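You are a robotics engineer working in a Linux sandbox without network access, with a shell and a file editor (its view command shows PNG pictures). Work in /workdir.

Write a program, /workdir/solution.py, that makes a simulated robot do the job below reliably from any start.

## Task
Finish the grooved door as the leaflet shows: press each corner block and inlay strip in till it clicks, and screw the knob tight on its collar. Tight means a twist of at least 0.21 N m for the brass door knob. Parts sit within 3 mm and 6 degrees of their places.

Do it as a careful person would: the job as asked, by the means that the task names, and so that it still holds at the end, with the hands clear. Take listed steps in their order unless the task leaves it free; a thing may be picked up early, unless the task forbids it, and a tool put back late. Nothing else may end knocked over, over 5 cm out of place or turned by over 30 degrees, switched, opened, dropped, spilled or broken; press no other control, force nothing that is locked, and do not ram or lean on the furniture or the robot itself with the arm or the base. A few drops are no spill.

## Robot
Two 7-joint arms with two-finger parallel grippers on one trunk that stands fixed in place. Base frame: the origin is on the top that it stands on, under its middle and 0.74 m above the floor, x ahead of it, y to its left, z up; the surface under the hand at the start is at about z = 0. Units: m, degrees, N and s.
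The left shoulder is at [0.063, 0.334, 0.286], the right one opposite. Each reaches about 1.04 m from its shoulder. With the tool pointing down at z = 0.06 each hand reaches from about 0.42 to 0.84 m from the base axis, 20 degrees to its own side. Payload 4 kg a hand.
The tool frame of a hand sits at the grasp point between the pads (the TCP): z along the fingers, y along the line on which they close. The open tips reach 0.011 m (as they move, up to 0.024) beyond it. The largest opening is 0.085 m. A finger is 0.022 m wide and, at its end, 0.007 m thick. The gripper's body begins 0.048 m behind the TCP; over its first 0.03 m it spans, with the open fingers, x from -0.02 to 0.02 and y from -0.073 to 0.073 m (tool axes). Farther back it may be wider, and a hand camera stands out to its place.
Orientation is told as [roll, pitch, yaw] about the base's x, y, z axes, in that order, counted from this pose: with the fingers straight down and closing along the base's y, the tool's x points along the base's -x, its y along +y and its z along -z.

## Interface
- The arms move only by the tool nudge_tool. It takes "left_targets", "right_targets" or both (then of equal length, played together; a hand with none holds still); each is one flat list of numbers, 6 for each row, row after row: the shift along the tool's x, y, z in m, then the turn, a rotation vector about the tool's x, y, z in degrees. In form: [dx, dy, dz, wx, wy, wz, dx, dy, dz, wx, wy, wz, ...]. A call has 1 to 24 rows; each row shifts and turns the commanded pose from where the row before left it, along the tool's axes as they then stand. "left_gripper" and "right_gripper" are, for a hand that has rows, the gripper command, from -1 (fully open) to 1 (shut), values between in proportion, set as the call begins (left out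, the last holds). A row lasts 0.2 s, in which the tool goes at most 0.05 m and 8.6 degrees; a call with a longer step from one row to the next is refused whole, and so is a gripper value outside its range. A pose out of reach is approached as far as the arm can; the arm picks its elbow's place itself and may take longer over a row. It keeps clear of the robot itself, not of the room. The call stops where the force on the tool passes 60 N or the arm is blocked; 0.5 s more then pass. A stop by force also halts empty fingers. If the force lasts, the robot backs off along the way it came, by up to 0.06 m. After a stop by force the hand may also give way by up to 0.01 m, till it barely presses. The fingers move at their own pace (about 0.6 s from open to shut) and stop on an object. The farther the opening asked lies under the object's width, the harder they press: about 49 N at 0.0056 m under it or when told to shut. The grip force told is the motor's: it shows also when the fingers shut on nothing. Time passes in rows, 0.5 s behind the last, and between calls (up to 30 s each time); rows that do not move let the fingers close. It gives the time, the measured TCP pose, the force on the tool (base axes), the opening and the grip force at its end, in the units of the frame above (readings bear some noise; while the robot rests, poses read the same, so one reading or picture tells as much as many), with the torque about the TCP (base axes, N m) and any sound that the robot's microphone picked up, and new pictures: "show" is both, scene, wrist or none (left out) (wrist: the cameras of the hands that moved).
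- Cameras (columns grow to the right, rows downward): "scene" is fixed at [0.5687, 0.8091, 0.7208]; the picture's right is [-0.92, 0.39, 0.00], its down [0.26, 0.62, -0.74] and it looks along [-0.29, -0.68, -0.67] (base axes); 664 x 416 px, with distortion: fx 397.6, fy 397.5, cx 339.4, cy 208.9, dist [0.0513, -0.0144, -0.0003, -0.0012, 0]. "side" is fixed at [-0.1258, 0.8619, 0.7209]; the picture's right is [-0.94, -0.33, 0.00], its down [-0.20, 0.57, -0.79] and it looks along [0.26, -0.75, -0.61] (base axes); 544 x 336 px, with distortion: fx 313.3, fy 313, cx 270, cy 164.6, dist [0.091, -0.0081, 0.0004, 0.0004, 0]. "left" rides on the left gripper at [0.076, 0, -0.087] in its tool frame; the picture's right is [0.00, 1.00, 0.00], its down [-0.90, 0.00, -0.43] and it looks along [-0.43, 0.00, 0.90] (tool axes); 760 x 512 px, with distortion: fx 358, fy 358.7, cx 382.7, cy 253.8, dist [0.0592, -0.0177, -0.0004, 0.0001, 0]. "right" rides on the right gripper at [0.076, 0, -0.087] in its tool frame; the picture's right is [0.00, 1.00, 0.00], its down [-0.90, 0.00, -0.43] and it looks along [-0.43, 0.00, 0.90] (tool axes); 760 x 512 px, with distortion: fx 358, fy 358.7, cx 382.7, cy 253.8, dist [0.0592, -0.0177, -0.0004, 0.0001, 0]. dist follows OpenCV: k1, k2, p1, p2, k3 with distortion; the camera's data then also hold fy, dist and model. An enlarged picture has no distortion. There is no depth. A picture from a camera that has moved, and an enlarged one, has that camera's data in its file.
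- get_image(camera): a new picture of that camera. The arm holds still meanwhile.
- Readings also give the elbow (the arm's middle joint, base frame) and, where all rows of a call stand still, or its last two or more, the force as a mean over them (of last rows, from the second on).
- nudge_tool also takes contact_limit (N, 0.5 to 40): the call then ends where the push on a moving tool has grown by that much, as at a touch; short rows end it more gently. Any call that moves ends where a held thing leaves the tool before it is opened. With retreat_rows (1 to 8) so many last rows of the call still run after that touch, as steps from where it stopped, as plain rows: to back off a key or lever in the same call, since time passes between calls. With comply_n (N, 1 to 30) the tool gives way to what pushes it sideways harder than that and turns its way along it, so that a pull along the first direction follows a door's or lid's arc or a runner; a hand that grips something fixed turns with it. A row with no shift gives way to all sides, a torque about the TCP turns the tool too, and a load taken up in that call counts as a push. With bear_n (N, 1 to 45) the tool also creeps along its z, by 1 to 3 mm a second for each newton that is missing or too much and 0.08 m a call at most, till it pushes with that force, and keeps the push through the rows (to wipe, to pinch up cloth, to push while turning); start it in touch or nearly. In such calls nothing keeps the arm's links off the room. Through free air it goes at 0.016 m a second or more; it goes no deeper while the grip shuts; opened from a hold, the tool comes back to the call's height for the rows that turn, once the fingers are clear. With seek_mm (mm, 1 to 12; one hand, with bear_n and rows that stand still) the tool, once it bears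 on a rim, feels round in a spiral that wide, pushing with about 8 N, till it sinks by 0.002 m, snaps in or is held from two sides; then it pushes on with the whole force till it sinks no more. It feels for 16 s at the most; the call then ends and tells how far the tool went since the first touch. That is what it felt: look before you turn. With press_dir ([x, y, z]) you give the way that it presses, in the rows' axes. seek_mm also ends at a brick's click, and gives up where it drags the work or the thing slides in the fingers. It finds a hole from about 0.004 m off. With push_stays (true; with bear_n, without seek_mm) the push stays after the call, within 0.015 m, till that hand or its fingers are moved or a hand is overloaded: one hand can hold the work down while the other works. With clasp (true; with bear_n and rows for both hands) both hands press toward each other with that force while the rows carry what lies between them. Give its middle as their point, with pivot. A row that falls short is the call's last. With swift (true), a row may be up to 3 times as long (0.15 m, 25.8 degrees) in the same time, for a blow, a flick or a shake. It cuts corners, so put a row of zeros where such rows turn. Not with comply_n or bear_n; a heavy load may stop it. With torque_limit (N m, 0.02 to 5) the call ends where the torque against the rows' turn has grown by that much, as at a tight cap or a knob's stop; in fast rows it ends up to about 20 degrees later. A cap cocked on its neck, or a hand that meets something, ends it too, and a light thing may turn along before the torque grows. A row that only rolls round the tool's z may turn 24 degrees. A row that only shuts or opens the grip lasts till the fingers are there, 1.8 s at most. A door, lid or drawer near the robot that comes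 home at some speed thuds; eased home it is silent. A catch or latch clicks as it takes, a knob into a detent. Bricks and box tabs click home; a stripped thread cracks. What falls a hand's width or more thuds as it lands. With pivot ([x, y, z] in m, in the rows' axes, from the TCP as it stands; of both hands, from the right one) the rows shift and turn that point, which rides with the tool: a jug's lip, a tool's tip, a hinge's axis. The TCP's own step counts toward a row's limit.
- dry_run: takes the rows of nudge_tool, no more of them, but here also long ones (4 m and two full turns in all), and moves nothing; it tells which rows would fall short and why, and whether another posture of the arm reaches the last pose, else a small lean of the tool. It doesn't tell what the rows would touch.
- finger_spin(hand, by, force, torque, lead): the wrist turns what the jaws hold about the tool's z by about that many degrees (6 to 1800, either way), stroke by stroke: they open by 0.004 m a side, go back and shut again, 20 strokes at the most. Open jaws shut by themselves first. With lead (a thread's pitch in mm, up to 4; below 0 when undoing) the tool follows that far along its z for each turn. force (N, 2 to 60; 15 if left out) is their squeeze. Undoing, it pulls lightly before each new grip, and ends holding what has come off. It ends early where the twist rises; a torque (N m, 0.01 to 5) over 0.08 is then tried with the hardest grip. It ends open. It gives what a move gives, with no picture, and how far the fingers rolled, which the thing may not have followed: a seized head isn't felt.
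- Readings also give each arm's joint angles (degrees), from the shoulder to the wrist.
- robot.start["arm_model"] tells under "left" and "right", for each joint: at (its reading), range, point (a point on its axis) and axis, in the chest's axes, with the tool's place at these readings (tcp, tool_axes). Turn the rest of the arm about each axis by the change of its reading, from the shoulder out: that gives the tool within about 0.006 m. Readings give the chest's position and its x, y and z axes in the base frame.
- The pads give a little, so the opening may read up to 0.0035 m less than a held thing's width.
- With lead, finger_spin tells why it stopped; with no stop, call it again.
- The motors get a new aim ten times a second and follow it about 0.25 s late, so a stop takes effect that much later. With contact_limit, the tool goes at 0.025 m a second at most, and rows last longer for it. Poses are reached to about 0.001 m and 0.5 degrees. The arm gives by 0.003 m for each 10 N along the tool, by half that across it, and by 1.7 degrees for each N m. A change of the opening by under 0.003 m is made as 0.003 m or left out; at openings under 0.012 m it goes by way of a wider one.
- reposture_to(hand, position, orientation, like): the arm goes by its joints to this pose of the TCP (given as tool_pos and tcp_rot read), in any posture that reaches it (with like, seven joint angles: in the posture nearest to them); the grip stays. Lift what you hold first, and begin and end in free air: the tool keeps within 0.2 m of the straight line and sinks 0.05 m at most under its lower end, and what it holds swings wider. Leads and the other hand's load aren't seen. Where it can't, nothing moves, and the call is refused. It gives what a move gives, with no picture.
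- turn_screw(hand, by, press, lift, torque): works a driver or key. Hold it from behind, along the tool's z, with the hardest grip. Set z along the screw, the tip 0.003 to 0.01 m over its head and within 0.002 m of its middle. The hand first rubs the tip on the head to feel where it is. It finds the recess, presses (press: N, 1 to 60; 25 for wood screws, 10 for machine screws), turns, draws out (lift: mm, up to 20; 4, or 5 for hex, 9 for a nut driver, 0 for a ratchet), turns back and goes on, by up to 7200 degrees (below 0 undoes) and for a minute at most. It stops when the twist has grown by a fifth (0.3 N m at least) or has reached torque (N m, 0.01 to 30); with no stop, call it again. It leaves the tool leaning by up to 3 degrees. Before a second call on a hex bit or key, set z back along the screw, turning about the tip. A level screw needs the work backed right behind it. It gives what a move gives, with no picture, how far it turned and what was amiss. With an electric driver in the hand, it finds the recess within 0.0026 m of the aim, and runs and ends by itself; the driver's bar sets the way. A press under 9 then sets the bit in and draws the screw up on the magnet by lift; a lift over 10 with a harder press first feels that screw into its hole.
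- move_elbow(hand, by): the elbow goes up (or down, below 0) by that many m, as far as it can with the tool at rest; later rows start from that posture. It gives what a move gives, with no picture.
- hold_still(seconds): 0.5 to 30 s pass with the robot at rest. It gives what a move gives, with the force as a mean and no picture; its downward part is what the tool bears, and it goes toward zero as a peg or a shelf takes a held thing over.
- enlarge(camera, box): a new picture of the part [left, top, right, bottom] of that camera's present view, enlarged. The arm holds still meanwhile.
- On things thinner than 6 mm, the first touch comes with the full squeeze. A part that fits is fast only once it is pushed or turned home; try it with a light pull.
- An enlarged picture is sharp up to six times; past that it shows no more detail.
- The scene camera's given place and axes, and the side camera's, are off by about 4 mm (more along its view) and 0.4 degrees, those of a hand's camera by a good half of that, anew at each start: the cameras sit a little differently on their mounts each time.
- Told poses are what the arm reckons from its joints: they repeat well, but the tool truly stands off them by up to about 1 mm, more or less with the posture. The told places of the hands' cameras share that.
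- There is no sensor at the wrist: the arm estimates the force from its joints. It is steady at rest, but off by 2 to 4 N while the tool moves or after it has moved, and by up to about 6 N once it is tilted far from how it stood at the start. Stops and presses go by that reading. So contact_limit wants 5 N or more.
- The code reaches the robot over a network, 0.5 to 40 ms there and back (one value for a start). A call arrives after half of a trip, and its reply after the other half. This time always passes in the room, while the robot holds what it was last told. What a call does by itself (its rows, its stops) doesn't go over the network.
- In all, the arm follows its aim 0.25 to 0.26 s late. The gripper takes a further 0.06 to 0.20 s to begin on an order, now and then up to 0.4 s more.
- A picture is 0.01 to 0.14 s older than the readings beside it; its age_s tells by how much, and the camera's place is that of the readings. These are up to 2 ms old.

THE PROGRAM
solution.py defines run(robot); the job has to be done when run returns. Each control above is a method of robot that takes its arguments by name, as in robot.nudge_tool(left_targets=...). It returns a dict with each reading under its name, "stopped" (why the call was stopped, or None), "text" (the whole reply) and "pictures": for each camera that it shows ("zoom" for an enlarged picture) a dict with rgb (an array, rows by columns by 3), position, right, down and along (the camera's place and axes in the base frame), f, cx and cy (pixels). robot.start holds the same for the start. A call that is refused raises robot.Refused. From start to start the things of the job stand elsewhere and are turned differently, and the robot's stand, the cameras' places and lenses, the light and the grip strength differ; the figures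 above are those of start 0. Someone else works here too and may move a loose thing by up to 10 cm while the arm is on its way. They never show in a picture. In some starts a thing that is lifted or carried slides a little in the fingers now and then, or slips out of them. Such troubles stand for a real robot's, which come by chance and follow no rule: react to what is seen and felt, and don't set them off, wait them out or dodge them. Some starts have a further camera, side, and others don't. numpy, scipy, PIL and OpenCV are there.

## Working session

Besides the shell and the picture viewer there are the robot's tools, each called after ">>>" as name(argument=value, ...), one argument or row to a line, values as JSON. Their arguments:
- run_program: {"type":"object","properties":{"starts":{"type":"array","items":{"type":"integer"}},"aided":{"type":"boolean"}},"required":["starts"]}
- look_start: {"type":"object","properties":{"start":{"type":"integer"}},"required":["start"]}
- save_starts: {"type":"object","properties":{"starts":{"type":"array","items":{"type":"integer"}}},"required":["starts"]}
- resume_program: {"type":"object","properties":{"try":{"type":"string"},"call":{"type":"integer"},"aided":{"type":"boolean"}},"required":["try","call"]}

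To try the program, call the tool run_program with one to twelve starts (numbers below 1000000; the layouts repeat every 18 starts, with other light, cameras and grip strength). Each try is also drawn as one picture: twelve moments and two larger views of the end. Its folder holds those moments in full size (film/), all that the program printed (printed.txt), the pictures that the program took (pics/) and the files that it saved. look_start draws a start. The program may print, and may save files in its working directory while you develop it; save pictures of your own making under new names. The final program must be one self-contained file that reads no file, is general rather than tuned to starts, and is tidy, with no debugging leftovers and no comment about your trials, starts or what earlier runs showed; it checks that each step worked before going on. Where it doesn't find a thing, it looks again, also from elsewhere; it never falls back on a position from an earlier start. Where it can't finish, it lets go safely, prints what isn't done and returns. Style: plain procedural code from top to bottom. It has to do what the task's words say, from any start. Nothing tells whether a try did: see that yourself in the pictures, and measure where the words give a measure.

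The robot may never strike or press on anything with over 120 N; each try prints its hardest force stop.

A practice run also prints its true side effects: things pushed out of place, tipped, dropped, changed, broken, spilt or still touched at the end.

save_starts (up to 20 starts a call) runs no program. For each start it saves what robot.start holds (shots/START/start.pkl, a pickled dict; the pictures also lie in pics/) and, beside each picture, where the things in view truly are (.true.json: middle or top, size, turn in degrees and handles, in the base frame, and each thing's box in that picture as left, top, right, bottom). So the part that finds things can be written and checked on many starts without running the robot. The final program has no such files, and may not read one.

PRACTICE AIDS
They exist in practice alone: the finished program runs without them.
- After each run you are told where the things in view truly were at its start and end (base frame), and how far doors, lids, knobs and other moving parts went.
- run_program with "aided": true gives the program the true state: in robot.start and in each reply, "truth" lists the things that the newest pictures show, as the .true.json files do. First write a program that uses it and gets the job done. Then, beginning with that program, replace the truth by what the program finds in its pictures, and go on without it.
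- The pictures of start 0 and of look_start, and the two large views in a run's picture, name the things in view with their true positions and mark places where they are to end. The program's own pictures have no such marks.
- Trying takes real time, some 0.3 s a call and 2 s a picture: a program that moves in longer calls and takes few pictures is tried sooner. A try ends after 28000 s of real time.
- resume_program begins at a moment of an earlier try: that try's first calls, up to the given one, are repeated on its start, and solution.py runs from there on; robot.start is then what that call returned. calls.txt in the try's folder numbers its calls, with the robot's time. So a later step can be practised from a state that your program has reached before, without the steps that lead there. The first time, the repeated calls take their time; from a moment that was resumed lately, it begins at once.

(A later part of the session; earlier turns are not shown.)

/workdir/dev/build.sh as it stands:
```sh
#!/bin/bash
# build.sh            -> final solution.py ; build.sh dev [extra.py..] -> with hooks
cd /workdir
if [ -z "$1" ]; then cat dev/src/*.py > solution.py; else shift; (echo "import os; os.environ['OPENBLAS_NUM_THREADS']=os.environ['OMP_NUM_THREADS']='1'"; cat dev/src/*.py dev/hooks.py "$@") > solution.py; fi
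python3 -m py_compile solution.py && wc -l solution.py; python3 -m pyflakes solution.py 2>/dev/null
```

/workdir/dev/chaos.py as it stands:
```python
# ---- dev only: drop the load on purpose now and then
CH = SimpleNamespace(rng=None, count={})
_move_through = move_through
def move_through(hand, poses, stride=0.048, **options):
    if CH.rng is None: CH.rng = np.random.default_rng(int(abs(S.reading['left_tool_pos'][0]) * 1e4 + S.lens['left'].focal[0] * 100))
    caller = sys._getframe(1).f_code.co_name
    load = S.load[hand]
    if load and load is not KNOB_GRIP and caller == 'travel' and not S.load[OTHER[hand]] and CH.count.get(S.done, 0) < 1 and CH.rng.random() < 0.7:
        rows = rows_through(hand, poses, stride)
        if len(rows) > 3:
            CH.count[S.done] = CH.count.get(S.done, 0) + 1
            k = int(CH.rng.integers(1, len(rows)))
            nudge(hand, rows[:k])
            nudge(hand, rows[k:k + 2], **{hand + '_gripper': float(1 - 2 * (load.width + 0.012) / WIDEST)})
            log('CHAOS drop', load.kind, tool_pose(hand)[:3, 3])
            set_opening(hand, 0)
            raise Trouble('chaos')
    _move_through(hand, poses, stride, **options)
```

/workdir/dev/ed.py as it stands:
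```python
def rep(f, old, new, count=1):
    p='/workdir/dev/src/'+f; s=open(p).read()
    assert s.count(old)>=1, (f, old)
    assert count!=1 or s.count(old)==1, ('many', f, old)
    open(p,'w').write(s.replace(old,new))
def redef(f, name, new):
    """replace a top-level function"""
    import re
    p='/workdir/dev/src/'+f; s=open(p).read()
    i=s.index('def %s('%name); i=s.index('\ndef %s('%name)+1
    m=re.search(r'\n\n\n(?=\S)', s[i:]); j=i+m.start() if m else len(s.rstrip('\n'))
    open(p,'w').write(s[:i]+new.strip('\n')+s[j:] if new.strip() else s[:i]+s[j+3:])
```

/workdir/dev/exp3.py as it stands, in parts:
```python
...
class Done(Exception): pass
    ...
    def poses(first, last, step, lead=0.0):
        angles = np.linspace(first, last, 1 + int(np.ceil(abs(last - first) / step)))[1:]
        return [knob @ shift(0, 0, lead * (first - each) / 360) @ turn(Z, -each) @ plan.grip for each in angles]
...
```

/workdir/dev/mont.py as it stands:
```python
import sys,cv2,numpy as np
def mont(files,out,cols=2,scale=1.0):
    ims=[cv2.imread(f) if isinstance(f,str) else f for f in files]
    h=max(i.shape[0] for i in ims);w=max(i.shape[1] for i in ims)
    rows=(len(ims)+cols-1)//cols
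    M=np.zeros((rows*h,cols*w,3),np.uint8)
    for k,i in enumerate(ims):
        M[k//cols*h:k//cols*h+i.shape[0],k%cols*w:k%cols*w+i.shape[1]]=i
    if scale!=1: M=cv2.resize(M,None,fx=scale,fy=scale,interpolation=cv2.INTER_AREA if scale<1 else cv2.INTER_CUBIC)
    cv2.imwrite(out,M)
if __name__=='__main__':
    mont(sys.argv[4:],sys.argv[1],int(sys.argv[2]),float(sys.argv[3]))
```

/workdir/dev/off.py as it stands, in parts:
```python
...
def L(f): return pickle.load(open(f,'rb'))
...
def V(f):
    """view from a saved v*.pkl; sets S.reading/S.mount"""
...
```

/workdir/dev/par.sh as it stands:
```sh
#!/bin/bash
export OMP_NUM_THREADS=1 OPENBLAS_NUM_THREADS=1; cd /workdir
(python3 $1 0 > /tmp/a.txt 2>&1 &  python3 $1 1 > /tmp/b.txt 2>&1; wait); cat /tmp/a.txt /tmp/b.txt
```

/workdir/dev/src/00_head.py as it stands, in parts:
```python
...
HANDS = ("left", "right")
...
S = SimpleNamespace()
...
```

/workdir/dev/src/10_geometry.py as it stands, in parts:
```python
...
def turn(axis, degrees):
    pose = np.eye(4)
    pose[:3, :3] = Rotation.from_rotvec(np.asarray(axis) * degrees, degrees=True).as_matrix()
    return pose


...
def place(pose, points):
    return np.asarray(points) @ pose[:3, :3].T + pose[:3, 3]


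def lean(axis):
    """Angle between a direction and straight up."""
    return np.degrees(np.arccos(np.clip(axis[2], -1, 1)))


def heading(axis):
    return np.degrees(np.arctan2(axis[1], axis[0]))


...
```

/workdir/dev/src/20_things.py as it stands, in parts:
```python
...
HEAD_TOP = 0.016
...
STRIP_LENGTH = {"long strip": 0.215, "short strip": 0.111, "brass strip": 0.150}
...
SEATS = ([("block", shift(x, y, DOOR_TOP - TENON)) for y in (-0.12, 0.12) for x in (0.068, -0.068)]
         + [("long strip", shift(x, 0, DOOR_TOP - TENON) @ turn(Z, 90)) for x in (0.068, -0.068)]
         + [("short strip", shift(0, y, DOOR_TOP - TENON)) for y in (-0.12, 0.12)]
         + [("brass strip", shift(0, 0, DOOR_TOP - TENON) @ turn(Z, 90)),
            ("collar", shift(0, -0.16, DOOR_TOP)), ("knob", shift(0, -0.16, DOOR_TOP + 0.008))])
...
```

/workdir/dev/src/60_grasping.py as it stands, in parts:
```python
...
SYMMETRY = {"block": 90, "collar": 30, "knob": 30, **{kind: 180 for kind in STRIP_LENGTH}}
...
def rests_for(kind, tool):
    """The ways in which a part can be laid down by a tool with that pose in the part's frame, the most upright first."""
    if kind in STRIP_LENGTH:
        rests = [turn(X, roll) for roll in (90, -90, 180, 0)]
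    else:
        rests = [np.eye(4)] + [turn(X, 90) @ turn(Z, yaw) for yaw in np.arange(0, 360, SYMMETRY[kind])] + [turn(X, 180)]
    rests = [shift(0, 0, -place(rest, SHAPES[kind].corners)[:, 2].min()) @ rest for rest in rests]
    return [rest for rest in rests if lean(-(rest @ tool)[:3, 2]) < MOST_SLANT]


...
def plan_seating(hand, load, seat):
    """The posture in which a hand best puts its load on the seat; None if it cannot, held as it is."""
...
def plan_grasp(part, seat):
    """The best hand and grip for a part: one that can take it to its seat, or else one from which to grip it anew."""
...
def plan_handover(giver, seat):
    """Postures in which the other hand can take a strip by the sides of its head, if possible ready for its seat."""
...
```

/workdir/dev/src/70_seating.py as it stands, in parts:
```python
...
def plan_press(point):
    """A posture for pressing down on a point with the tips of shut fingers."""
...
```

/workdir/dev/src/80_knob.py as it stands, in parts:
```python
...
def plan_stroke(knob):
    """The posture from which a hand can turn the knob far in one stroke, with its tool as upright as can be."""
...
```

```bash
cd /workdir; cat > /tmp/e1.py <<'EOF'
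exec(open('/workdir/dev/ed.py').read())
rep('60_grasping.py','''[turn(X, 90) @ turn(Z, yaw) for yaw in np.arange(0, 360, SYMMETRY[kind])]''','''[turn(X, 90) @ turn(Z, yaw - heading(tool[:3, 1])) for yaw in (0, 180)]''')
EOF
python3 /tmp/e1.py; dev/par.sh dev/tchain.py | grep -v collar; dev/build.sh dev dev/chaos.py
```

```text
start58 block [ 0.14 -0.11]  [180 r sl45 off135 c14.1] [90 r sl15 off105 c12.0] [90 r sl45 off45 c10.5] [0 r sl0 off0 c1.8] ok 13s
start58 block [0.14 0.19]  [90 l sl45 off45 c9.2] [0 r sl0 off0 c2.2] ok 4s
start58 block [ 0.51 -0.16]  [180 l sl45 off135 c14.1] [90 l sl45 off45 c8.7] [0 l sl0 off0 c2.1] ok 13s
start58 block [0.61 0.34]  [90 l sl15 off75 c14.1] [90 l sl45 off45 c9.0] [0 l sl0 off0 c2.1] ok 8s
start58 knob [ 0.09 -0.11]  [180 r sl45 off135 c13.0] [90 r sl45 off45 c5.8] ok 6s
start58 knob [0.51 0.37]  [90 l sl45 off45 c4.1] ok 0s
start58 knob [ 0.01 -0.09]  [180 l sl45 off135 c13.4] [90 r sl45 off45 c3.5] ok 15s
start58 knob [-0.01  0.11]  [90 r sl15 off75 c12.2] [90 r sl45 off45 c3.6] ok 3s
start61 block [-0.01 -0.09]  [180 l sl45 off135 c17.1] [90 l sl45 off45 c9.5] [0 l sl0 off0 c2.2] ok 7s
start61 block [ 0.01 -0.14]  [90 l sl0 off90 c12.4] [90 l sl45 off45 c9.5] [0 l sl0 off0 c2.2] ok 7s
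start61 block [0.41 0.02]  [180 r sl45 off135 c14.1] [90 r sl45 off45 c9.1] [0 r sl15 off15 c2.5] ok 11s
start61 block [0.49 0.04]  [90 r sl15 off75 c12.4] [90 r sl45 off45 c9.3] [0 r sl15 off15 c2.4] ok 7s
start61 knob [-0.06 -0.19]  [180 l sl45 off135 c13.4] [90 r sl45 off45 c3.7] ok 4s
start61 knob [0.41 0.04]  [90 r sl45 off45 c3.8] ok 0s
start61 knob [-0.11 -0.06]  [180 l sl45 off135 c14.3] [90 r sl45 off45 c3.8] ok 5s
start61 knob [-0.11 -0.36]  [90 r sl45 off45 c5.9] ok 0s
start52 block [0.09 0.24]  [180 l sl45 off135 c14.0] [90 l sl45 off45 c9.5] [0 l sl15 off15 c3.2] ok 6s
start52 block [ 0.11 -0.14]  [90 r sl45 off45 c11.0] [0 r sl0 off0 c1.6] ok 4s
start52 block [0.41 0.49]  [180 l sl45 off135 c14.2] [90 l sl45 off45 c9.4] [0 l sl15 off15 c3.2] ok 7s
start52 block [0.54 0.36]  [90 l sl15 off75 c12.3] [90 l sl45 off45 c9.4] [0 l sl15 off15 c3.2] ok 5s
start52 knob [ 0.04 -0.16]  [180 l sl45 off135 c14.9] [90 l sl45 off45 c3.7] ok 3s
start52 knob [ 0.44 -0.29]  [90 r sl45 off45 c3.5] ok 0s
start52 knob [-0.04 -0.09]  [180 l sl45 off135 c15.0] [90 l sl45 off45 c3.7] ok 4s
start52 knob [-0.06  0.11]  [90 l sl49 off45 c11.6] ok 0s
start63 block [ 0.16 -0.13]  [180 r sl45 off135 c13.6] [90 r sl45 off45 c9.1] [0 r sl0 off0 c1.6] ok 12s
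start63 block [0.17 0.19]  [90 r sl45 off45 c9.1] [0 r sl0 off0 c1.6] ok 5s
start63 block [0.52 0.39]  [180 l sl45 off135 c14.4] [90 l sl45 off45 c9.5] [0 l sl15 off15 c2.7] ok 5s
start63 block [0.59 0.44]  [90 l sl0 off90 c12.2] [90 l sl45 off45 c9.7] [0 l sl15 off15 c2.6] ok 5s
start63 knob [ 0.11 -0.11]  [180 r sl45 off135 c12.7] [90 r sl45 off45 c3.4] ok 11s
start63 knob [0.52 0.41]  [90 l sl45 off45 c5.2] ok 0s
start63 knob [0.02 0.19]  [180 r sl45 off135 c12.9] [90 r sl45 off45 c3.4] ok 10s
start63 knob [-0.01  0.19]  [90 r sl15 off105 c12.4] [90 r sl45 off45 c3.5] ok 9s
2093 solution.py
```

```bash
cd /workdir; cat > dev/tplan.py <<'EOF'
exec(open('/workdir/dev/off.py').read())
half=int(sys.argv[1])
runs=['016_start36','010_start37','016_start38','016_start39','016_start40','016_start41','016_start42','012_start43','016_start44','012_start45','016_start46','016_start47','016_start48','016_start49','016_start50','017_start51','017_start52','017_start53']
for d in runs[half::2]:
    fs=[f for f in sorted(glob.glob('runs/%s/v*.pkl'%d)) if str(L(f)['tag']).endswith('pick_up')]
    line=''; seen=set()
    for f in fs:
        v=V(f)
        if S.done in seen or not S.loose: continue
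        seen.add(S.done); part=S.loose[0]; part.failures=1; kind,seat=SEATS[S.done]; S.load=dict.fromkeys(HANDS)
        p=plan_grasp(part,seat)
        if not p: line+=' NONE'; continue
        S.load[p.hand]=p.load; s=plan_seating(p.hand,p.load,seat)
        if s: line+=' %.1f/%.0f'%(p.cost,s.gap*1e3)
        else:
            h=kind in STRIP_LENGTH and plan_handover(p.hand,seat); line+=' %.1f/%s'%(p.cost,'H%.0f'%h.cost if h else 'LAY')
    S.load=dict.fromkeys(HANDS)
    pr=[plan_press(place(S.door@seat,[0,0,HEAD_TOP])).cost for k,seat in SEATS[:9]]
    st=plan_stroke(S.door@SEATS[-1][1])
    print(d,int(d[-2:])%18,line,'| press %.1f | stroke %s %d tilt %.0f gap %.0f'%(max(pr),st.hand,st.sweep,lean(-st.poses[0][:3,2]),st.gap*1e3),flush=True)
EOF
time dev/par.sh dev/tplan.py
```

```text
016_start36 0  2.6/87 2.7/85 1.6/86 4.1/41 6.1/H2 1.9/58 5.8/H3 7.4/H3 6.0/H2 3.6/63 1.3/107 | press 1.8 | stroke right 180 tilt 0 gap 107
016_start38 2  3.9/64 2.5/83 1.5/81 3.3/64 2.3/86 2.3/86 5.8/H3 5.7/H3 5.8/H2 1.8/85 1.8/104 | press 1.8 | stroke right 180 tilt 0 gap 107
016_start40 4  5.5/42 4.0/63 1.5/77 14.0/LAY 7.0/H3 1.8/86 7.5/H2 7.9/H3 5.9/H3 1.5/85 0.5/107 | press 1.5 | stroke right 180 tilt 0 gap 102
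016_start42 6  2.8/69 3.5/85 1.7/86 2.9/85 1.6/85 5.9/H3 1.2/86 5.8/H3 7.3/H3 1.3/85 0.7/107 | press 1.6 | stroke right 180 tilt 0 gap 107
016_start44 8  3.2/35 2.6/85 1.4/35 1.6/86 1.9/35 2.0/86 6.0/H2 6.0/H2 6.0/H3 4.1/57 1.5/32 | press 1.5 | stroke right 180 tilt 0 gap 90
016_start46 10  3.4/85 1.5/86 1.6/78 5.2/85 6.7/H2 2.4/86 7.8/H3 6.8/H2 5.8/H3 1.0/85 0.8/107 | press 1.7 | stroke right 180 tilt 0 gap 107
016_start48 12  3.0/85 2.6/85 1.6/70 1.9/79 | press 1.7 | stroke left 180 tilt 0 gap 101
016_start50 14  3.3/78 13.6/LAY 8.9/LAY 12.6/LAY | press 1.4 | stroke right 180 tilt 0 gap 107
017_start52 16  1.6/86 4.0/58 3.8/48 8.5/LAY 1.9/86 2.0/58 5.7/H2 8.7/H2 | press 1.4 | stroke right 180 tilt 0 gap 107
010_start37 1  0.9/89 0.6/93 0.8/80 0.8/83 0.9/93 0.9/93 0.9/93 0.7/93 1.0/93 | press 2.0 | stroke right 180 tilt 0 gap 107
016_start39 3  2.4/86 2.3/65 1.5/86 2.4/79 10.0/H3 2.2/58 6.8/H3 6.7/H3 6.0/H2 2.2/85 0.8/107 | press 1.7 | stroke right 180 tilt 0 gap 107
016_start41 5  1.6/86 1.8/75 2.0/82 1.6/84 1.6/86 5.7/H2 5.8/H3 8.3/H2 1.4/86 2.3/84 0.5/107 | press 1.7 | stroke right 180 tilt 0 gap 107
012_start43 7  2.0/48 2.2/54 1.9/42 3.1/39 7.8/LAY 7.8/LAY 3.5/80 1.9/83 1.3/60 2.2/84 2.4/73 | press 3.4 | stroke right 120 tilt 15 gap 83
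012_start45 9  0.9/93 1.6/86 3.0/85 8.5/LAY 8.4/LAY 8.4/LAY 8.3/LAY 8.5/LAY 8.5/LAY 2.5/85 0.8/107 | press 1.7 | stroke right 180 tilt 0 gap 107
016_start47 11  3.3/63 2.4/58 2.6/86 1.4/69 2.4/73 2.4/58 6.0/H3 6.5/H3 6.1/H3 1.0/85 0.6/107 | press 1.5 | stroke right 180 tilt 0 gap 107
016_start49 13  2.3/86 3.1/63 1.6/86 1.5/48 1.8/86 6.0/H3 5.7/H2 6.5/H2 1.2/86 2.8/84 0.7/107 | press 1.7 | stroke right 180 tilt 0 gap 107
017_start51 15  2.5/86 3.9/46 1.7/78 | press 1.7 | stroke right 180 tilt 0 gap 107
017_start53 17  3.3/85 1.7/86 10.5/LAY 4.5/64 | press 2.0 | stroke right 180 tilt 0 gap 107
real	0m52.927s
user	1m21.783s
sys	0m6.592s
```

>>> run_program(
  starts=[69,70,71,73,74,75,77,79,81,82,84,86],
  aided=true,
)

```text
start 69: the program ran to its end; ended at 1970 s after 1002 calls; force stops 0; side effects: none; picture: runs/018_start69/film.png
truly, at the start (base frame, m): knob collar middle [0.591, -0.173, 0.004], turned 36.0 degrees; corner block middle [0.055, -0.213, 0.008], turned 106.0 degrees; corner block middle [0.193, -0.296, 0.008], turned 133.0 degrees; corner block middle [0.501, -0.168, 0.008], turned -135.0 degrees; corner block middle [0.368, -0.359, 0.008], turned -141.0 degrees; long inlay strip middle [0.473, 0.229, 0.006], turned -92.0 degrees; long inlay strip middle [0.303, 0.39, 0.014], turned -6.0 degrees; short inlay strip middle [0.452, -0.369, 0.006], turned -163.0 degrees; short inlay strip middle [0.152, -0.012, 0.006], turned -148.0 degrees; brass inlay strip middle [0.349, 0.566, 0.006], turned 105.0 degrees; brass door knob middle [0.066, -0.115, 0.015], turned -147.0 degrees; leaflet middle [0.618, 0.142, 0.133], turned -89.0 degrees; short strip board middle [0.348, -0.193, 0.006], turned -90.0 degrees; grooved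 laminate door middle [0.33, 0.1, 0.018], turned -90.0 degrees
truly, at the end (base frame, m): knob collar middle [0.591, -0.173, 0.004], turned 36.0 degrees; corner block middle [0.399, 0.22, 0.02], turned 90.0 degrees; corner block middle [0.262, -0.02, 0.02], turned -180.0 degrees; corner block middle [0.398, -0.02, 0.02], turned -90.0 degrees; corner block middle [0.263, 0.22, 0.02], turned -90.0 degrees; long inlay strip middle [0.398, 0.1, 0.02], turned 90.0 degrees; long inlay strip middle [0.262, 0.1, 0.02], turned -90.0 degrees; short inlay strip middle [0.331, 0.22, 0.02], turned 90.0 degrees; short inlay strip middle [0.33, -0.02, 0.02], turned 90.0 degrees; brass inlay strip middle [0.348, 0.202, 0.034], turned -119.0 degrees; brass door knob middle [0.066, -0.115, 0.015], turned -147.0 degrees; short strip board middle [0.347, -0.192, 0.006], turned -90.0 degrees; long strip board middle [0.303, 0.39, 0.006], turned -96.0 degrees
Mishap: chaos.
Mishap: chaos.
Mishap: chaos.
Mishap: the short strip is no longer where it was.
Mishap: chaos.
Mishap: chaos.
Mishap: no brass strip was found.
Mishap: no brass strip was found.
Mishap: no brass strip was found.
Mishap: no brass strip was found.
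Mishap: no camera can get a view of the place.
Mishap: no camera can get a view of the place.
Mishap: no camera can get a view of the place.
Mishap: no camera can get a view of the place.
Mishap: no camera can get a view of the place.
Mishap: no camera can get a view of the place.
Mishap: no camera can get a view of the place.
Not done: brass strip, collar, knob.

start 70: the program ran to its end; ended at 1253 s after 854 calls; force stops 0; side effects: none; picture: runs/018_start70/film.png
truly, at the start (base frame, m): knob collar middle [0.428, -0.021, 0.004], turned 174.0 degrees; corner block middle [0.116, -0.239, 0.008], turned 72.0 degrees; corner block middle [0.436, 0.041, 0.008], turned -79.0 degrees; corner block middle [0.294, -0.3, 0.008], turned -163.0 degrees; corner block middle [0.181, -0.35, 0.008], turned -46.0 degrees; long inlay strip middle [0.321, 0.348, 0.014], turned -6.0 degrees; long inlay strip middle [0.326, 0.393, 0.014], turned -6.0 degrees; short inlay strip middle [0.481, -0.206, 0.006], turned 17.0 degrees; short inlay strip middle [0.019, -0.221, 0.006], turned 128.0 degrees; brass inlay strip middle [0.276, 0.572, 0.006], turned 176.0 degrees; brass door knob middle [0.555, -0.261, 0.015], turned 38.0 degrees; leaflet middle [0.569, 0.084, 0.133], turned -92.0 degrees; grooved laminate door middle [0.28, 0.1, 0.018], turned -90.0 degrees; short strip board middle [0.298, -0.193, 0.006], turned -90.0 degrees; long strip board middle [0.326, 0.393, 0.006], turned -96.0 degrees
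truly, at the end (base frame, m): knob collar middle [0.279, -0.06, 0.022], turned 174.0 degrees; corner block middle [0.212, -0.02, 0.02], turned 180.0 degrees; corner block middle [0.348, -0.02, 0.02], turned -90.0 degrees; corner block middle [0.348, 0.22, 0.02], turned 0.0 degrees; corner block middle [0.212, 0.22, 0.02], turned 180.0 degrees; long inlay strip middle [0.348, 0.1, 0.02], turned 90.0 degrees; long inlay strip middle [0.212, 0.1, 0.02], turned -90.0 degrees; short inlay strip middle [0.28, -0.02, 0.02], turned 90.0 degrees; short inlay strip middle [0.28, 0.22, 0.02], turned -90.0 degrees; brass inlay strip middle [0.28, 0.1, 0.02], turned -90.0 degrees; brass door knob middle [0.28, -0.06, 0.041], turned -12.0 degrees; short strip board middle [0.298, -0.192, 0.006], turned -90.0 degrees; long strip board middle [0.325, 0.393, 0.006], turned -96.0 degrees
Mishap: chaos.
Mishap: chaos.
Mishap: chaos.
Mishap: chaos.
Mishap: chaos.
Mishap: chaos.
The door is finished.

start 71: the program ran to its end; ended at 3611 s after 1762 calls; force stops 0; side effects: none; picture: runs/018_start71/film.png
truly, at the start (base frame, m): knob collar middle [0.57, -0.258, 0.004], turned 78.0 degrees; corner block middle [0.155, 0.071, 0.008], turned -55.0 degrees; corner block middle [0.517, -0.194, 0.008], turned 175.0 degrees; corner block middle [0.538, -0.136, 0.008], turned 3.0 degrees; corner block middle [0.201, -0.378, 0.008], turned -123.0 degrees; long inlay strip middle [0.403, 0.377, 0.006], turned -179.0 degrees; long inlay strip middle [0.33, 0.455, 0.014], turned 0.0 degrees; short inlay strip middle [0.133, -0.079, 0.006], turned 152.0 degrees; short inlay strip middle [0.328, -0.361, 0.006], turned -16.0 degrees; brass inlay strip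 middle [0.224, 0.612, 0.006], turned 123.0 degrees; brass door knob middle [0.216, -0.246, 0.015], turned 63.0 degrees; leaflet middle [0.618, 0.118, 0.133], turned -91.0 degrees; grooved laminate door middle [0.33, 0.15, 0.018], turned -90.0 degrees; short strip board middle [0.348, -0.143, 0.006], turned -90.0 degrees
truly, at the end (base frame, m): knob collar middle [0.57, -0.258, 0.004], turned 78.0 degrees; corner block middle [0.398, 0.03, 0.02], turned 0.0 degrees; corner block middle [0.262, 0.03, 0.02], turned 180.0 degrees; corner block middle [0.398, 0.27, 0.02], turned 180.0 degrees; corner block middle [0.262, 0.27, 0.02], turned 0.0 degrees; long inlay strip middle [0.262, 0.15, 0.02], turned 90.0 degrees; long inlay strip middle [0.398, 0.15, 0.02], turned 90.0 degrees; short inlay strip middle [0.33, 0.03, 0.02], turned -90.0 degrees; short inlay strip middle [0.33, 0.27, 0.02], turned 90.0 degrees; brass inlay strip middle [0.278, 0.032, 0.034], turned -127.0 degrees; brass door knob middle [0.216, -0.246, 0.015], turned 63.0 degrees; long strip board middle [0.33, 0.455, 0.006], turned -90.0 degrees; short strip board middle [0.347, -0.143, 0.006], turned -90.0 degrees
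Mishap: chaos.
Mishap: chaos.
Mishap: the right hand was stopped on its way.
Mishap: chaos.
Mishap: the right hand was stopped on its way.
Mishap: the left hand was stopped on its way.
Mishap: chaos.
Mishap: chaos.
Mishap: chaos.
Mishap: chaos.
Mishap: no brass strip was found.
Mishap: no brass strip was found.
Mishap: no brass strip was found.
Mishap: no brass strip was found.
Mishap: no brass strip was found.
Mishap: no brass strip was found.
Mishap: no brass strip was found.
Mishap: no brass strip was found.
Mishap: no brass strip was found.
Mishap: no brass strip was found.
Mishap: no brass strip was found.
Not done: brass strip, collar, knob.

start 73: the program ran to its end; ended at 816 s after 521 calls; force stops 0; side effects: none; picture: runs/018_start73/film.png
truly, at the start (base frame, m): knob collar middle [0.123, -0.221, 0.004], turned -75.0 degrees; corner block middle [0.647, -0.115, 0.008], turned -179.0 degrees; corner block middle [0.479, 0.039, 0.008], turned 11.0 degrees; corner block middle [0.57, -0.14, 0.008], turned 12.0 degrees; corner block middle [0.339, -0.235, 0.008], turned 140.0 degrees; long inlay strip middle [0.379, 0.393, 0.014], turned 3.0 degrees; long inlay strip middle [0.377, 0.438, 0.014], turned 3.0 degrees; short inlay strip middle [0.281, -0.102, 0.014], turned -87.0 degrees; short inlay strip middle [0.397, -0.297, 0.006], turned 105.0 degrees; brass inlay strip middle [0.24, 0.605, 0.006], turned -86.0 degrees; brass door knob middle [0.479, -0.236, 0.015], turned -157.0 degrees; leaflet middle [0.614, 0.15, 0.133], turned -90.0 degrees; grooved laminate door middle [0.33, 0.15, 0.018], turned -90.0 degrees; short strip board middle [0.345, -0.131, 0.006], turned -87.0 degrees; long strip board middle [0.377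, 0.438, 0.006], turned -87.0 degrees
truly, at the end (base frame, m): knob collar middle [0.123, -0.221, 0.004], turned -75.0 degrees; corner block middle [0.398, 0.27, 0.02], turned -180.0 degrees; corner block middle [0.398, 0.03, 0.02], turned 0.0 degrees; corner block middle [0.262, 0.27, 0.02], turned -90.0 degrees; corner block middle [0.262, 0.03, 0.02], turned -180.0 degrees; long inlay strip middle [0.398, 0.15, 0.02], turned -90.0 degrees; long inlay strip middle [0.29, 0.181, 0.032], turned -76.0 degrees; short inlay strip middle [0.281, -0.102, 0.014], turned -87.0 degrees; short inlay strip middle [0.397, -0.297, 0.006], turned 105.0 degrees; brass inlay strip middle [0.24, 0.605, 0.006], turned -86.0 degrees; brass door knob middle [0.476, -0.23, 0.015], turned 159.0 degrees; short strip board middle [0.345, -0.131, 0.006], turned -87.0 degrees; long strip board middle [0.376, 0.438, 0.006], turned -87.0 degrees
Mishap: chaos.
Mishap: chaos.
Mishap: chaos.
Mishap: chaos.
Mishap: no camera can get a view of the place.
Mishap: no camera can get a view of the place.
Mishap: no camera can get a view of the place.
Mishap: no camera can get a view of the place.
Mishap: no camera can get a view of the place.
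Mishap: no camera can get a view of the place.
Mishap: no camera can get a view of the place.
Mishap: no camera can get a view of the place.
Mishap: no camera can get a view of the place.
Mishap: no camera can get a view of the place.
Mishap: no camera can get a view of the place.
Not done: long strip, short strip, short strip, brass strip, collar, knob.

start 74: the program ran to its end; ended at 1207 s after 831 calls; force stops 0; side effects: none; picture: runs/018_start74/film.png
truly, at the start (base frame, m): knob collar middle [0.515, -0.217, 0.004], turned -17.0 degrees; corner block middle [0.504, -0.271, 0.008], turned 34.0 degrees; corner block middle [0.596, -0.192, 0.008], turned -8.0 degrees; corner block middle [0.212, -0.315, 0.008], turned -56.0 degrees; corner block middle [0.313, -0.275, 0.008], turned 55.0 degrees; long inlay strip middle [0.292, 0.392, 0.014], turned 6.0 degrees; long inlay strip middle [0.287, 0.437, 0.014], turned 6.0 degrees; short inlay strip middle [0.085, -0.184, 0.006], turned 90.0 degrees; short inlay strip middle [0.394, -0.314, 0.006], turned 29.0 degrees; brass inlay strip middle [0.311, 0.59, 0.006], turned -26.0 degrees; brass door knob middle [0.284, -0.375, 0.015], turned -144.0 degrees; leaflet middle [0.615, 0.052, 0.133], turned -92.0 degrees; grooved laminate door middle [0.33, 0.15, 0.018], turned -90.0 degrees; short strip board middle [0.348, -0.142, 0.006], turned -90.0 degrees
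truly, at the end (base frame, m): knob collar middle [0.331, -0.009, 0.022], turned -20.0 degrees; corner block middle [0.397, 0.271, 0.02], turned 91.0 degrees; corner block middle [0.399, 0.031, 0.02], turned 0.0 degrees; corner block middle [0.261, 0.27, 0.02], turned -180.0 degrees; corner block middle [0.263, 0.03, 0.02], turned -180.0 degrees; long inlay strip middle [0.398, 0.151, 0.02], turned -90.0 degrees; long inlay strip middle [0.262, 0.15, 0.02], turned -90.0 degrees; short inlay strip middle [0.331, 0.03, 0.02], turned 90.0 degrees; short inlay strip middle [0.329, 0.27, 0.02], turned 90.0 degrees; brass inlay strip middle [0.33, 0.15, 0.02], turned 90.0 degrees; brass door knob middle [0.331, -0.01, 0.041], turned -67.0 degrees; long strip board middle [0.287, 0.437, 0.006], turned -84.0 degrees; short strip board middle [0.348, -0.142, 0.006], turned -90.0 degrees
Mishap: the right hand was stopped on its way.
Mishap: chaos.
Mishap: chaos.
Mishap: chaos.
Mishap: chaos.
The door is finished.

start 75: the program ran to its end; ended at 1654 s after 672 calls; force stops 0; side effects: none; picture: runs/018_start75/film.png
truly, at the start (base frame, m): knob collar middle [0.119, -0.21, 0.004], turned -115.0 degrees; corner block middle [0.467, -0.398, 0.008], turned 4.0 degrees; corner block middle [0.443, 0.037, 0.008], turned 38.0 degrees; corner block middle [0.345, -0.388, 0.008], turned -42.0 degrees; corner block middle [0.289, -0.418, 0.008], turned -49.0 degrees; long inlay strip middle [0.132, 0.215, 0.006], turned 1.0 degrees; long inlay strip middle [0.263, 0.299, 0.014], turned 1.0 degrees; short inlay strip middle [0.213, -0.493, 0.006], turned 82.0 degrees; short inlay strip middle [0.574, -0.229, 0.006], turned 101.0 degrees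; brass inlay strip middle [0.32, 0.447, 0.006], turned -38.0 degrees; brass door knob middle [0.506, -0.318, 0.015], turned 22.0 degrees; leaflet middle [0.578, 0.046, 0.133], turned -90.0 degrees; grooved laminate door middle [0.28, 0.0, 0.018], turned -90.0 degrees; short strip board middle [0.298, -0.292, 0.006], turned -90.0 degrees; long strip board middle [0.263, 0.299, 0.006], turned -89.0 degrees
truly, at the end (base frame, m): knob collar middle [0.119, -0.21, 0.004], turned -115.0 degrees; corner block middle [0.348, 0.12, 0.02], turned 90.0 degrees; corner block middle [0.348, -0.12, 0.02], turned 90.0 degrees; corner block middle [0.212, -0.12, 0.02], turned 0.0 degrees; corner block middle [0.052, -0.617, 0.012], turned 149.0 degrees; long inlay strip middle [0.132, 0.215, 0.006], turned 1.0 degrees; long inlay strip middle [0.263, 0.299, 0.014], turned 1.0 degrees; short inlay strip middle [0.213, -0.493, 0.006], turned 82.0 degrees; short inlay strip middle [0.574, -0.229, 0.006], turned 101.0 degrees; brass inlay strip middle [0.32, 0.447, 0.006], turned -38.0 degrees; brass door knob middle [0.506, -0.318, 0.015], turned 22.0 degrees; short strip board middle [0.298, -0.292, 0.006], turned -90.0 degrees; long strip board middle [0.263, 0.299, 0.006], turned -89.0 degrees
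Mishap: the block is no longer where it was.
Mishap: chaos.
Mishap: the right hand was stopped on its way.
Mishap: chaos.
Mishap: the block is no longer where it was.
Mishap: the block is no longer where it was.
Mishap: no block was found.
Mishap: no block was found.
Mishap: the block can be neither gripped nor slid.
Mishap: the block can be neither gripped nor slid.
Mishap: the block can be neither gripped nor slid.
Mishap: the block can be neither gripped nor slid.
Mishap: the block can be neither gripped nor slid.
Mishap: the block can be neither gripped nor slid.
Mishap: the block can be neither gripped nor slid.
Mishap: the block can be neither gripped nor slid.
Mishap: the block can be neither gripped nor slid.
Mishap: the block can be neither gripped nor slid.
Not done: block, long strip, long strip, short strip, short strip, brass strip, collar, knob.

start 77: the program ran to its end; ended at 1399 s after 763 calls; force stops 0; side effects: none; picture: runs/018_start77/film.png
truly, at the start (base frame, m): knob collar middle [0.255, -0.317, 0.004], turned -134.0 degrees; corner block middle [0.387, -0.266, 0.008], turned 41.0 degrees; corner block middle [0.317, -0.233, 0.008], turned -51.0 degrees; corner block middle [0.488, -0.034, 0.008], turned -82.0 degrees; corner block middle [0.476, 0.027, 0.008], turned -69.0 degrees; long inlay strip middle [0.377, 0.604, 0.006], turned -12.0 degrees; long inlay strip middle [0.306, 0.441, 0.014], turned 4.0 degrees; short inlay strip middle [0.089, -0.157, 0.006], turned 119.0 degrees; short inlay strip middle [0.103, -0.015, 0.006], turned -15.0 degrees; brass inlay strip middle [0.303, 0.486, 0.014], turned 4.0 degrees; brass door knob middle [0.449, -0.342, 0.015], turned 124.0 degrees; leaflet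 middle [0.622, 0.153, 0.133], turned -90.0 degrees; grooved laminate door middle [0.33, 0.15, 0.018], turned -90.0 degrees; short strip board middle [0.348, -0.143, 0.006], turned -90.0 degrees; long strip board middle [0.306, 0.441, 0.006], turned -86.0 degrees
truly, at the end (base frame, m): knob collar middle [0.255, -0.317, 0.004], turned -134.0 degrees; corner block middle [0.262, 0.27, 0.02], turned -180.0 degrees; corner block middle [0.398, 0.27, 0.02], turned 90.0 degrees; corner block middle [0.399, 0.03, 0.02], turned -90.0 degrees; long inlay strip middle [0.422, 0.277, 0.031], turned 18.0 degrees; long inlay strip middle [0.398, 0.15, 0.02], turned -90.0 degrees; short inlay strip middle [0.089, -0.157, 0.006], turned 119.0 degrees; short inlay strip middle [0.103, -0.015, 0.006], turned -15.0 degrees; brass inlay strip middle [0.303, 0.486, 0.014], turned 4.0 degrees; brass door knob middle [0.449, -0.342, 0.015], turned 124.0 degrees; long strip board middle [0.306, 0.441, 0.006], turned -86.0 degrees; short strip board middle [0.348, -0.142, 0.006], turned -90.0 degrees
Mishap: the left hand was stopped on its way.
Mishap: chaos.
Mishap: the right hand was stopped on its way.
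Mishap: the right hand was stopped on its way.
Mishap: the left hand was stopped on its way.
Mishap: chaos.
Mishap: chaos.
Mishap: the long strip is no longer where it was.
Mishap: chaos.
Mishap: no long strip was found.
Mishap: no long strip was found.
Mishap: no long strip was found.
Mishap: no camera can get a view of the place.
Mishap: no camera can get a view of the place.
Mishap: no camera can get a view of the place.
Mishap: no camera can get a view of the place.
Mishap: no camera can get a view of the place.
Mishap: no camera can get a view of the place.
Mishap: no camera can get a view of the place.
Mishap: no camera can get a view of the place.
Mishap: no camera can get a view of the place.
Not done: long strip, short strip, short strip, brass strip, collar, knob.

start 79: the program ran to its end; ended at 3251 s after 1400 calls; force stops 0; side effects: none; picture: runs/018_start79/film.png
truly, at the start (base frame, m): knob collar middle [0.198, -0.642, 0.004], turned 135.0 degrees; corner block middle [0.073, -0.577, 0.008], turned 151.0 degrees; corner block middle [0.292, -0.651, 0.008], turned 112.0 degrees; corner block middle [0.365, -0.711, 0.008], turned 26.0 degrees; corner block middle [0.358, -0.653, 0.008], turned -115.0 degrees; long inlay strip middle [0.294, 0.163, 0.006], turned -9.0 degrees; long inlay strip middle [0.242, 0.041, 0.014], turned 1.0 degrees; short inlay strip middle [0.03, -0.675, 0.006], turned 98.0 degrees; short inlay strip middle [0.034, -0.216, 0.006], turned -16.0 degrees; brass inlay strip middle [0.241, 0.086, 0.014], turned 1.0 degrees; brass door knob middle [0.039, -0.506, 0.015], turned -124.0 degrees; long strip board middle [0.242, 0.041, 0.006], turned -89.0 degrees; leaflet middle [0.499, -0.253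, 0.133], turned -93.0 degrees; grooved laminate door middle [0.23, -0.25, 0.018], turned -90.0 degrees; short strip board middle [0.248, -0.543, 0.006], turned -90.0 degrees
truly, at the end (base frame, m): knob collar middle [0.198, -0.642, 0.004], turned 135.0 degrees; corner block middle [0.161, -0.13, 0.02], turned 0.0 degrees; corner block middle [0.298, -0.37, 0.02], turned 180.0 degrees; corner block middle [0.297, -0.13, 0.02], turned -180.0 degrees; corner block middle [0.162, -0.37, 0.02], turned -90.0 degrees; long inlay strip middle [0.298, -0.25, 0.02], turned -90.0 degrees; long inlay strip middle [0.298, -0.254, 0.036], turned 90.0 degrees; short inlay strip middle [0.03, -0.675, 0.006], turned 98.0 degrees; short inlay strip middle [0.034, -0.216, 0.006], turned -16.0 degrees; brass inlay strip middle [0.241, 0.087, 0.014], turned 1.0 degrees; brass door knob middle [0.039, -0.506, 0.015], turned -124.0 degrees; short strip board middle [0.248, -0.543, 0.006], turned -90.0 degrees; grooved laminate door middle [0.23, -0.25, 0.018], turned -90.0 degrees
Mishap: chaos.
Mishap: chaos.
Mishap: chaos.
Mishap: the left hand did not get to its place.
Mishap: the long strip is not in its seat.
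Mishap: no long strip was found.
Mishap: no long strip was found.
Mishap: no long strip was found.
Mishap: no long strip was found.
Mishap: no long strip was found.
Mishap: no long strip was found.
Mishap: no long strip was found.
Mishap: no long strip was found.
Mishap: no long strip was found.
Mishap: no long strip was found.
Mishap: no camera can get a view of the place.
Mishap: no camera can get a view of the place.
Not done: long strip, short strip, short strip, brass strip, collar, knob.

start 81: the program ran to its end; ended at 1324 s after 920 calls; force stops 0; side effects: none; picture: runs/018_start81/film.png
truly, at the start (base frame, m): knob collar middle [0.145, -0.038, 0.004], turned -152.0 degrees; corner block middle [0.147, -0.123, 0.008], turned 52.0 degrees; corner block middle [0.333, -0.239, 0.008], turned 169.0 degrees; corner block middle [0.465, -0.245, 0.008], turned 40.0 degrees; corner block middle [0.505, -0.156, 0.008], turned -76.0 degrees; long inlay strip middle [0.484, 0.14, 0.006], turned -97.0 degrees; long inlay strip middle [0.36, 0.444, 0.014], turned 1.0 degrees; short inlay strip middle [0.063, -0.201, 0.006], turned -33.0 degrees; short inlay strip middle [0.094, 0.068, 0.006], turned -146.0 degrees; brass inlay strip middle [0.228, 0.611, 0.006], turned -41.0 degrees; brass door knob middle [0.374, -0.291, 0.015], turned 170.0 degrees; short strip board middle [0.348, -0.142, 0.006], turned -90.0 degrees; leaflet middle [0.619, 0.14, 0.133], turned -90.0 degrees; grooved laminate door middle [0.33, 0.15, 0.018], turned -90.0 degrees; long strip board middle [0.36, 0.444, 0.006], turned -89.0 degrees
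truly, at the end (base frame, m): knob collar middle [0.331, -0.01, 0.022], turned 178.0 degrees; corner block middle [0.262, 0.03, 0.02], turned 90.0 degrees; corner block middle [0.262, 0.27, 0.02], turned -180.0 degrees; corner block middle [0.398, 0.27, 0.02], turned 90.0 degrees; corner block middle [0.398, 0.03, 0.02], turned -90.0 degrees; long inlay strip middle [0.398, 0.15, 0.02], turned -90.0 degrees; long inlay strip middle [0.262, 0.15, 0.02], turned -90.0 degrees; short inlay strip middle [0.33, 0.27, 0.02], turned 90.0 degrees; short inlay strip middle [0.33, 0.03, 0.02], turned 90.0 degrees; brass inlay strip middle [0.33, 0.15, 0.02], turned 90.0 degrees; brass door knob middle [0.33, -0.01, 0.041], turned -91.0 degrees; short strip board middle [0.348, -0.142, 0.006], turned -90.0 degrees; long strip board middle [0.36, 0.444, 0.006], turned -89.0 degrees
Mishap: chaos.
Mishap: chaos.
Mishap: chaos.
Mishap: chaos.
Mishap: chaos.
Mishap: chaos.
Mishap: chaos.
Mishap: the fingers did not close properly on the brass strip.
Mishap: chaos.
The door is finished.

start 82: the program ran to its end; ended at 1834 s after 1184 calls; force stops 0; side effects: inlay long was dropped, not set down; inlay block was dropped, not set down; picture: runs/018_start82/film.png
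truly, at the start (base frame, m): knob collar middle [0.186, 0.02, 0.004], turned 178.0 degrees; corner block middle [0.516, -0.265, 0.008], turned 105.0 degrees; corner block middle [0.061, -0.142, 0.008], turned -45.0 degrees; corner block middle [0.65, -0.099, 0.008], turned -66.0 degrees; corner block middle [0.565, -0.124, 0.008], turned 101.0 degrees; long inlay strip middle [0.241, 0.429, 0.014], turned -6.0 degrees; long inlay strip middle [0.329, 0.375, 0.006], turned 2.0 degrees; short inlay strip middle [0.198, -0.296, 0.006], turned 133.0 degrees; short inlay strip middle [0.471, 0.013, 0.006], turned 170.0 degrees; brass inlay strip middle [0.354, 0.617, 0.006], turned 19.0 degrees; brass door knob middle [0.377, -0.277, 0.015], turned 79.0 degrees; short strip board middle [0.348, -0.143, 0.006], turned -90.0 degrees; leaflet middle [0.615, 0.156, 0.133], turned -90.0 degrees; grooved laminate door middle [0.33, 0.15, 0.018], turned -90.0 degrees; long strip board middle [0.246, 0.474, 0.006], turned -96.0 degrees
truly, at the end (base frame, m): knob collar middle [0.33, -0.01, 0.022], turned 175.0 degrees; corner block middle [0.261, 0.03, 0.02], turned -180.0 degrees; corner block middle [0.262, 0.27, 0.02], turned 0.0 degrees; corner block middle [0.398, 0.27, 0.02], turned 180.0 degrees; corner block middle [0.397, 0.03, 0.02], turned 180.0 degrees; long inlay strip middle [0.262, 0.15, 0.02], turned -90.0 degrees; long inlay strip middle [0.398, 0.15, 0.02], turned 90.0 degrees; short inlay strip middle [0.329, 0.03, 0.02], turned -90.0 degrees; short inlay strip middle [0.33, 0.27, 0.02], turned 90.0 degrees; brass inlay strip middle [0.33, 0.15, 0.02], turned -90.0 degrees; brass door knob middle [0.329, -0.01, 0.041], turned -121.0 degrees; long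 strip board middle [0.246, 0.473, 0.006], turned -97.0 degrees; short strip board middle [0.348, -0.145, 0.006], turned -89.0 degrees
Mishap: chaos.
Mishap: the right hand was stopped on its way.
Mishap: chaos.
Mishap: the right hand was stopped on its way.
Mishap: chaos.
Mishap: chaos.
Mishap: the long strip is no longer where it was.
Mishap: the left hand was stopped on its way.
Mishap: the left hand was stopped on its way.
Mishap: chaos.
Mishap: chaos.
Mishap: chaos.
Mishap: chaos.
Mishap: chaos.
The door is finished.

start 84: the program ran to its end; ended at 2886 s after 1354 calls; force stops 0; side effects: none; picture: runs/018_start84/film.png
truly, at the start (base frame, m): knob collar middle [0.347, -0.272, 0.004], turned -128.0 degrees; corner block middle [0.13, 0.101, 0.008], turned 60.0 degrees; corner block middle [0.498, -0.058, 0.01], turned 151.0 degrees; corner block middle [0.352, -0.377, 0.008], turned 101.0 degrees; corner block middle [0.592, -0.252, 0.008], turned 25.0 degrees; long inlay strip middle [0.33, 0.41, 0.014], turned 0.0 degrees; long inlay strip middle [0.215, 0.579, 0.006], turned -20.0 degrees; short inlay strip middle [0.419, -0.263, 0.006], turned -22.0 degrees; short inlay strip middle [0.168, -0.223, 0.006], turned -103.0 degrees; brass inlay strip middle [0.261, 0.372, 0.006], turned 6.0 degrees; brass door knob middle [0.263, -0.217, 0.015], turned -95.0 degrees; leaflet middle [0.594, 0.259, 0.133], turned -96.0 degrees; grooved laminate door middle [0.33, 0.15, 0.018], turned -90.0 degrees; short strip board middle [0.363, -0.114, 0.006], turned -88.0 degrees; long strip board middle [0.33, 0.455, 0.006], turned -90.0 degrees
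truly, at the end (base frame, m): knob collar middle [0.347, -0.272, 0.004], turned -128.0 degrees; corner block middle [0.262, 0.03, 0.02], turned 90.0 degrees; corner block middle [0.398, 0.03, 0.02], turned -180.0 degrees; corner block middle [0.398, 0.27, 0.02], turned -180.0 degrees; corner block middle [0.262, 0.27, 0.02], turned 90.0 degrees; long inlay strip middle [0.398, 0.15, 0.02], turned -90.0 degrees; long inlay strip middle [0.262, 0.15, 0.02], turned -90.0 degrees; short inlay strip middle [0.346, 0.132, 0.029], turned -174.0 degrees; short inlay strip middle [0.33, 0.03, 0.02], turned -90.0 degrees; brass inlay strip middle [0.261, 0.372, 0.006], turned 6.0 degrees; brass door knob middle [0.263, -0.217, 0.015], turned -95.0 degrees; long strip board middle [0.33, 0.456, 0.006], turned -90.0 degrees; short strip board middle [0.363, -0.115, 0.006], turned -89.0 degrees
Mishap: chaos.
Mishap: chaos.
Mishap: chaos.
Mishap: chaos.
Mishap: chaos.
Mishap: chaos.
Mishap: chaos.
Mishap: no short strip was found.
Mishap: no short strip was found.
Mishap: no short strip was found.
Mishap: no short strip was found.
Mishap: no short strip was found.
Mishap: no short strip was found.
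Mishap: no short strip was found.
Mishap: no short strip was found.
Mishap: no short strip was found.
Mishap: no short strip was found.
Mishap: no short strip was found.
Not done: short strip, brass strip, collar, knob.

start 86: the program ran to its end; ended at 1436 s after 768 calls; force stops 0; side effects: none; picture: runs/018_start86/film.png
truly, at the start (base frame, m): knob collar middle [0.179, -0.316, 0.004], turned -138.0 degrees; corner block middle [0.585, -0.349, 0.008], turned -61.0 degrees; corner block middle [0.116, 0.018, 0.008], turned 100.0 degrees; corner block middle [0.61, -0.217, 0.008], turned -116.0 degrees; long inlay strip middle [0.283, 0.274, 0.006], turned -2.0 degrees; long inlay strip middle [0.33, 0.355, 0.014], turned 0.0 degrees; short inlay strip middle [0.388, -0.454, 0.006], turned 146.0 degrees; short inlay strip middle [0.462, -0.072, 0.006], turned -4.0 degrees; brass inlay strip middle [0.309, 0.523, 0.006], turned 79.0 degrees; brass door knob middle [0.583, -0.288, 0.015], turned -125.0 degrees; leaflet middle [0.613, 0.057, 0.133], turned -95.0 degrees; short strip board middle [0.348, -0.242, 0.006], turned -90.0 degrees; grooved laminate door middle [0.33, 0.05, 0.018], turned -90.0 degrees; long strip board middle [0.33, 0.355, 0.006], turned -90.0 degrees
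truly, at the end (base frame, m): knob collar middle [0.179, -0.316, 0.004], turned -138.0 degrees; corner block middle [0.261, -0.07, 0.02], turned 180.0 degrees; corner block middle [0.397, -0.07, 0.02], turned -90.0 degrees; long inlay strip middle [0.402, 0.135, 0.032], turned 102.0 degrees; long inlay strip middle [0.399, 0.049, 0.035], turned 89.0 degrees; short inlay strip middle [0.388, -0.454, 0.006], turned 146.0 degrees; short inlay strip middle [0.462, -0.072, 0.006], turned -4.0 degrees; brass inlay strip middle [0.309, 0.523, 0.006], turned 79.0 degrees; brass door knob middle [0.583, -0.288, 0.015], turned -125.0 degrees; short strip board middle [0.348, -0.242, 0.006], turned -90.0 degrees; long strip board middle [0.33, 0.353, 0.006], turned -90.0 degrees
Mishap: chaos.
Mishap: chaos.
Mishap: the fingers did not close properly on the long strip.
Mishap: the fingers did not close properly on the long strip.
Mishap: the left hand did not get to its place.
Mishap: the long strip is not in its seat.
Mishap: no long strip was found.
Mishap: no camera can get a view of the place.
Mishap: no camera can get a view of the place.
Mishap: no camera can get a view of the place.
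Mishap: no camera can get a view of the place.
Mishap: no camera can get a view of the place.
Mishap: no camera can get a view of the place.
Not done: long strip, long strip, short strip, short strip, brass strip, collar, knob.
```

```bash
cd /workdir
grep -n "CHAOS\|left the tool\|thud\|TROUBLE\|set_down" runs/018_start82/log.txt | cut -c1-170; ls runs/018_start82 | grep -v "^v" 
```

```text
46:[138 #86]   ! nudge_tool: ['heard: thud']
47:[138 #86]  CHAOS drop block [ 0.2468 -0.0313  0.138 ]
48:[139 #87]  X move_through TROUBLE chaos
85:[215 #147]   ! nudge_tool: ['stopped in row 2 (right hand): the held thing left the tool; the commanded pose is now the measured one']
86:[215 #147]   X move_through TROUBLE the right hand was stopped on its way
106:[309 #194]  > set_down
109:[314 #196]   CHAOS drop block [ 0.1851 -0.1325  0.0922]
110:[315 #197]   X move_through TROUBLE chaos
127:[355 #220]   ! nudge_tool: ['stopped in row 2 (right hand): the held thing left the tool; the commanded pose is now the measured one']
128:[355 #220]   X move_through TROUBLE the right hand was stopped on its way
140:[385 #241]  > set_down
151:[416 #260]  > set_down
204:[578 #348]  > set_down
220:[622 #370]  > set_down
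231:[658 #393]   ! nudge_tool: ['heard: thud']
232:[658 #393]  CHAOS drop block [0.3698 0.1594 0.1474]
233:[659 #394]  X move_through TROUBLE chaos
275:[779 #472]   ! nudge_tool: ['heard: thud']
276:[779 #472]  CHAOS drop long strip [0.4066 0.1642 0.1304]
277:[780 #473]  X move_through TROUBLE chaos
321:[899 #544]   X pick_up TROUBLE the long strip is no longer where it was
331:[920 #560]   ! nudge_tool: ['stopped in row 4 (left hand): the held thing left the tool; the commanded pose is now the measured one']
332:[920 #560]   X move_through TROUBLE the left hand was stopped on its way
342:[946 #582]   ! nudge_tool: ['stopped in row 2 (left hand): the held thing left the tool; the commanded pose is now the measured one']
343:[946 #582]   X move_through TROUBLE the left hand was stopped on its way
391:[1047 #661]   ! nudge_tool: ['heard: thud']
392:[1047 #661]  CHAOS drop short strip [ 0.2514 -0.2258  0.1395]
393:[1048 #662]  X move_through TROUBLE chaos
453:[1216 #767]   ! nudge_tool: ['heard: thud']
454:[1216 #767]   CHAOS drop short strip [ 0.1704 -0.2022  0.1284]
455:[1218 #768]   X move_through TROUBLE chaos
505:[1353 #869]  CHAOS drop brass strip [0.3299 0.1401 0.1202]
506:[1354 #870]  X move_through TROUBLE chaos
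551:[1467 #950]  CHAOS drop collar [0.2727 0.0052 0.1005]
552:[1468 #951]  X move_through TROUBLE chaos
582:[1528 #1005]  CHAOS drop knob [ 0.3288 -0.0105  0.1392]
583:[1529 #1006]  X move_through TROUBLE chaos
595:[1557 #1027]  > set_down
calls.pkl
calls.txt
film
film.png
log.txt
pics
printed.txt
solution.py
```

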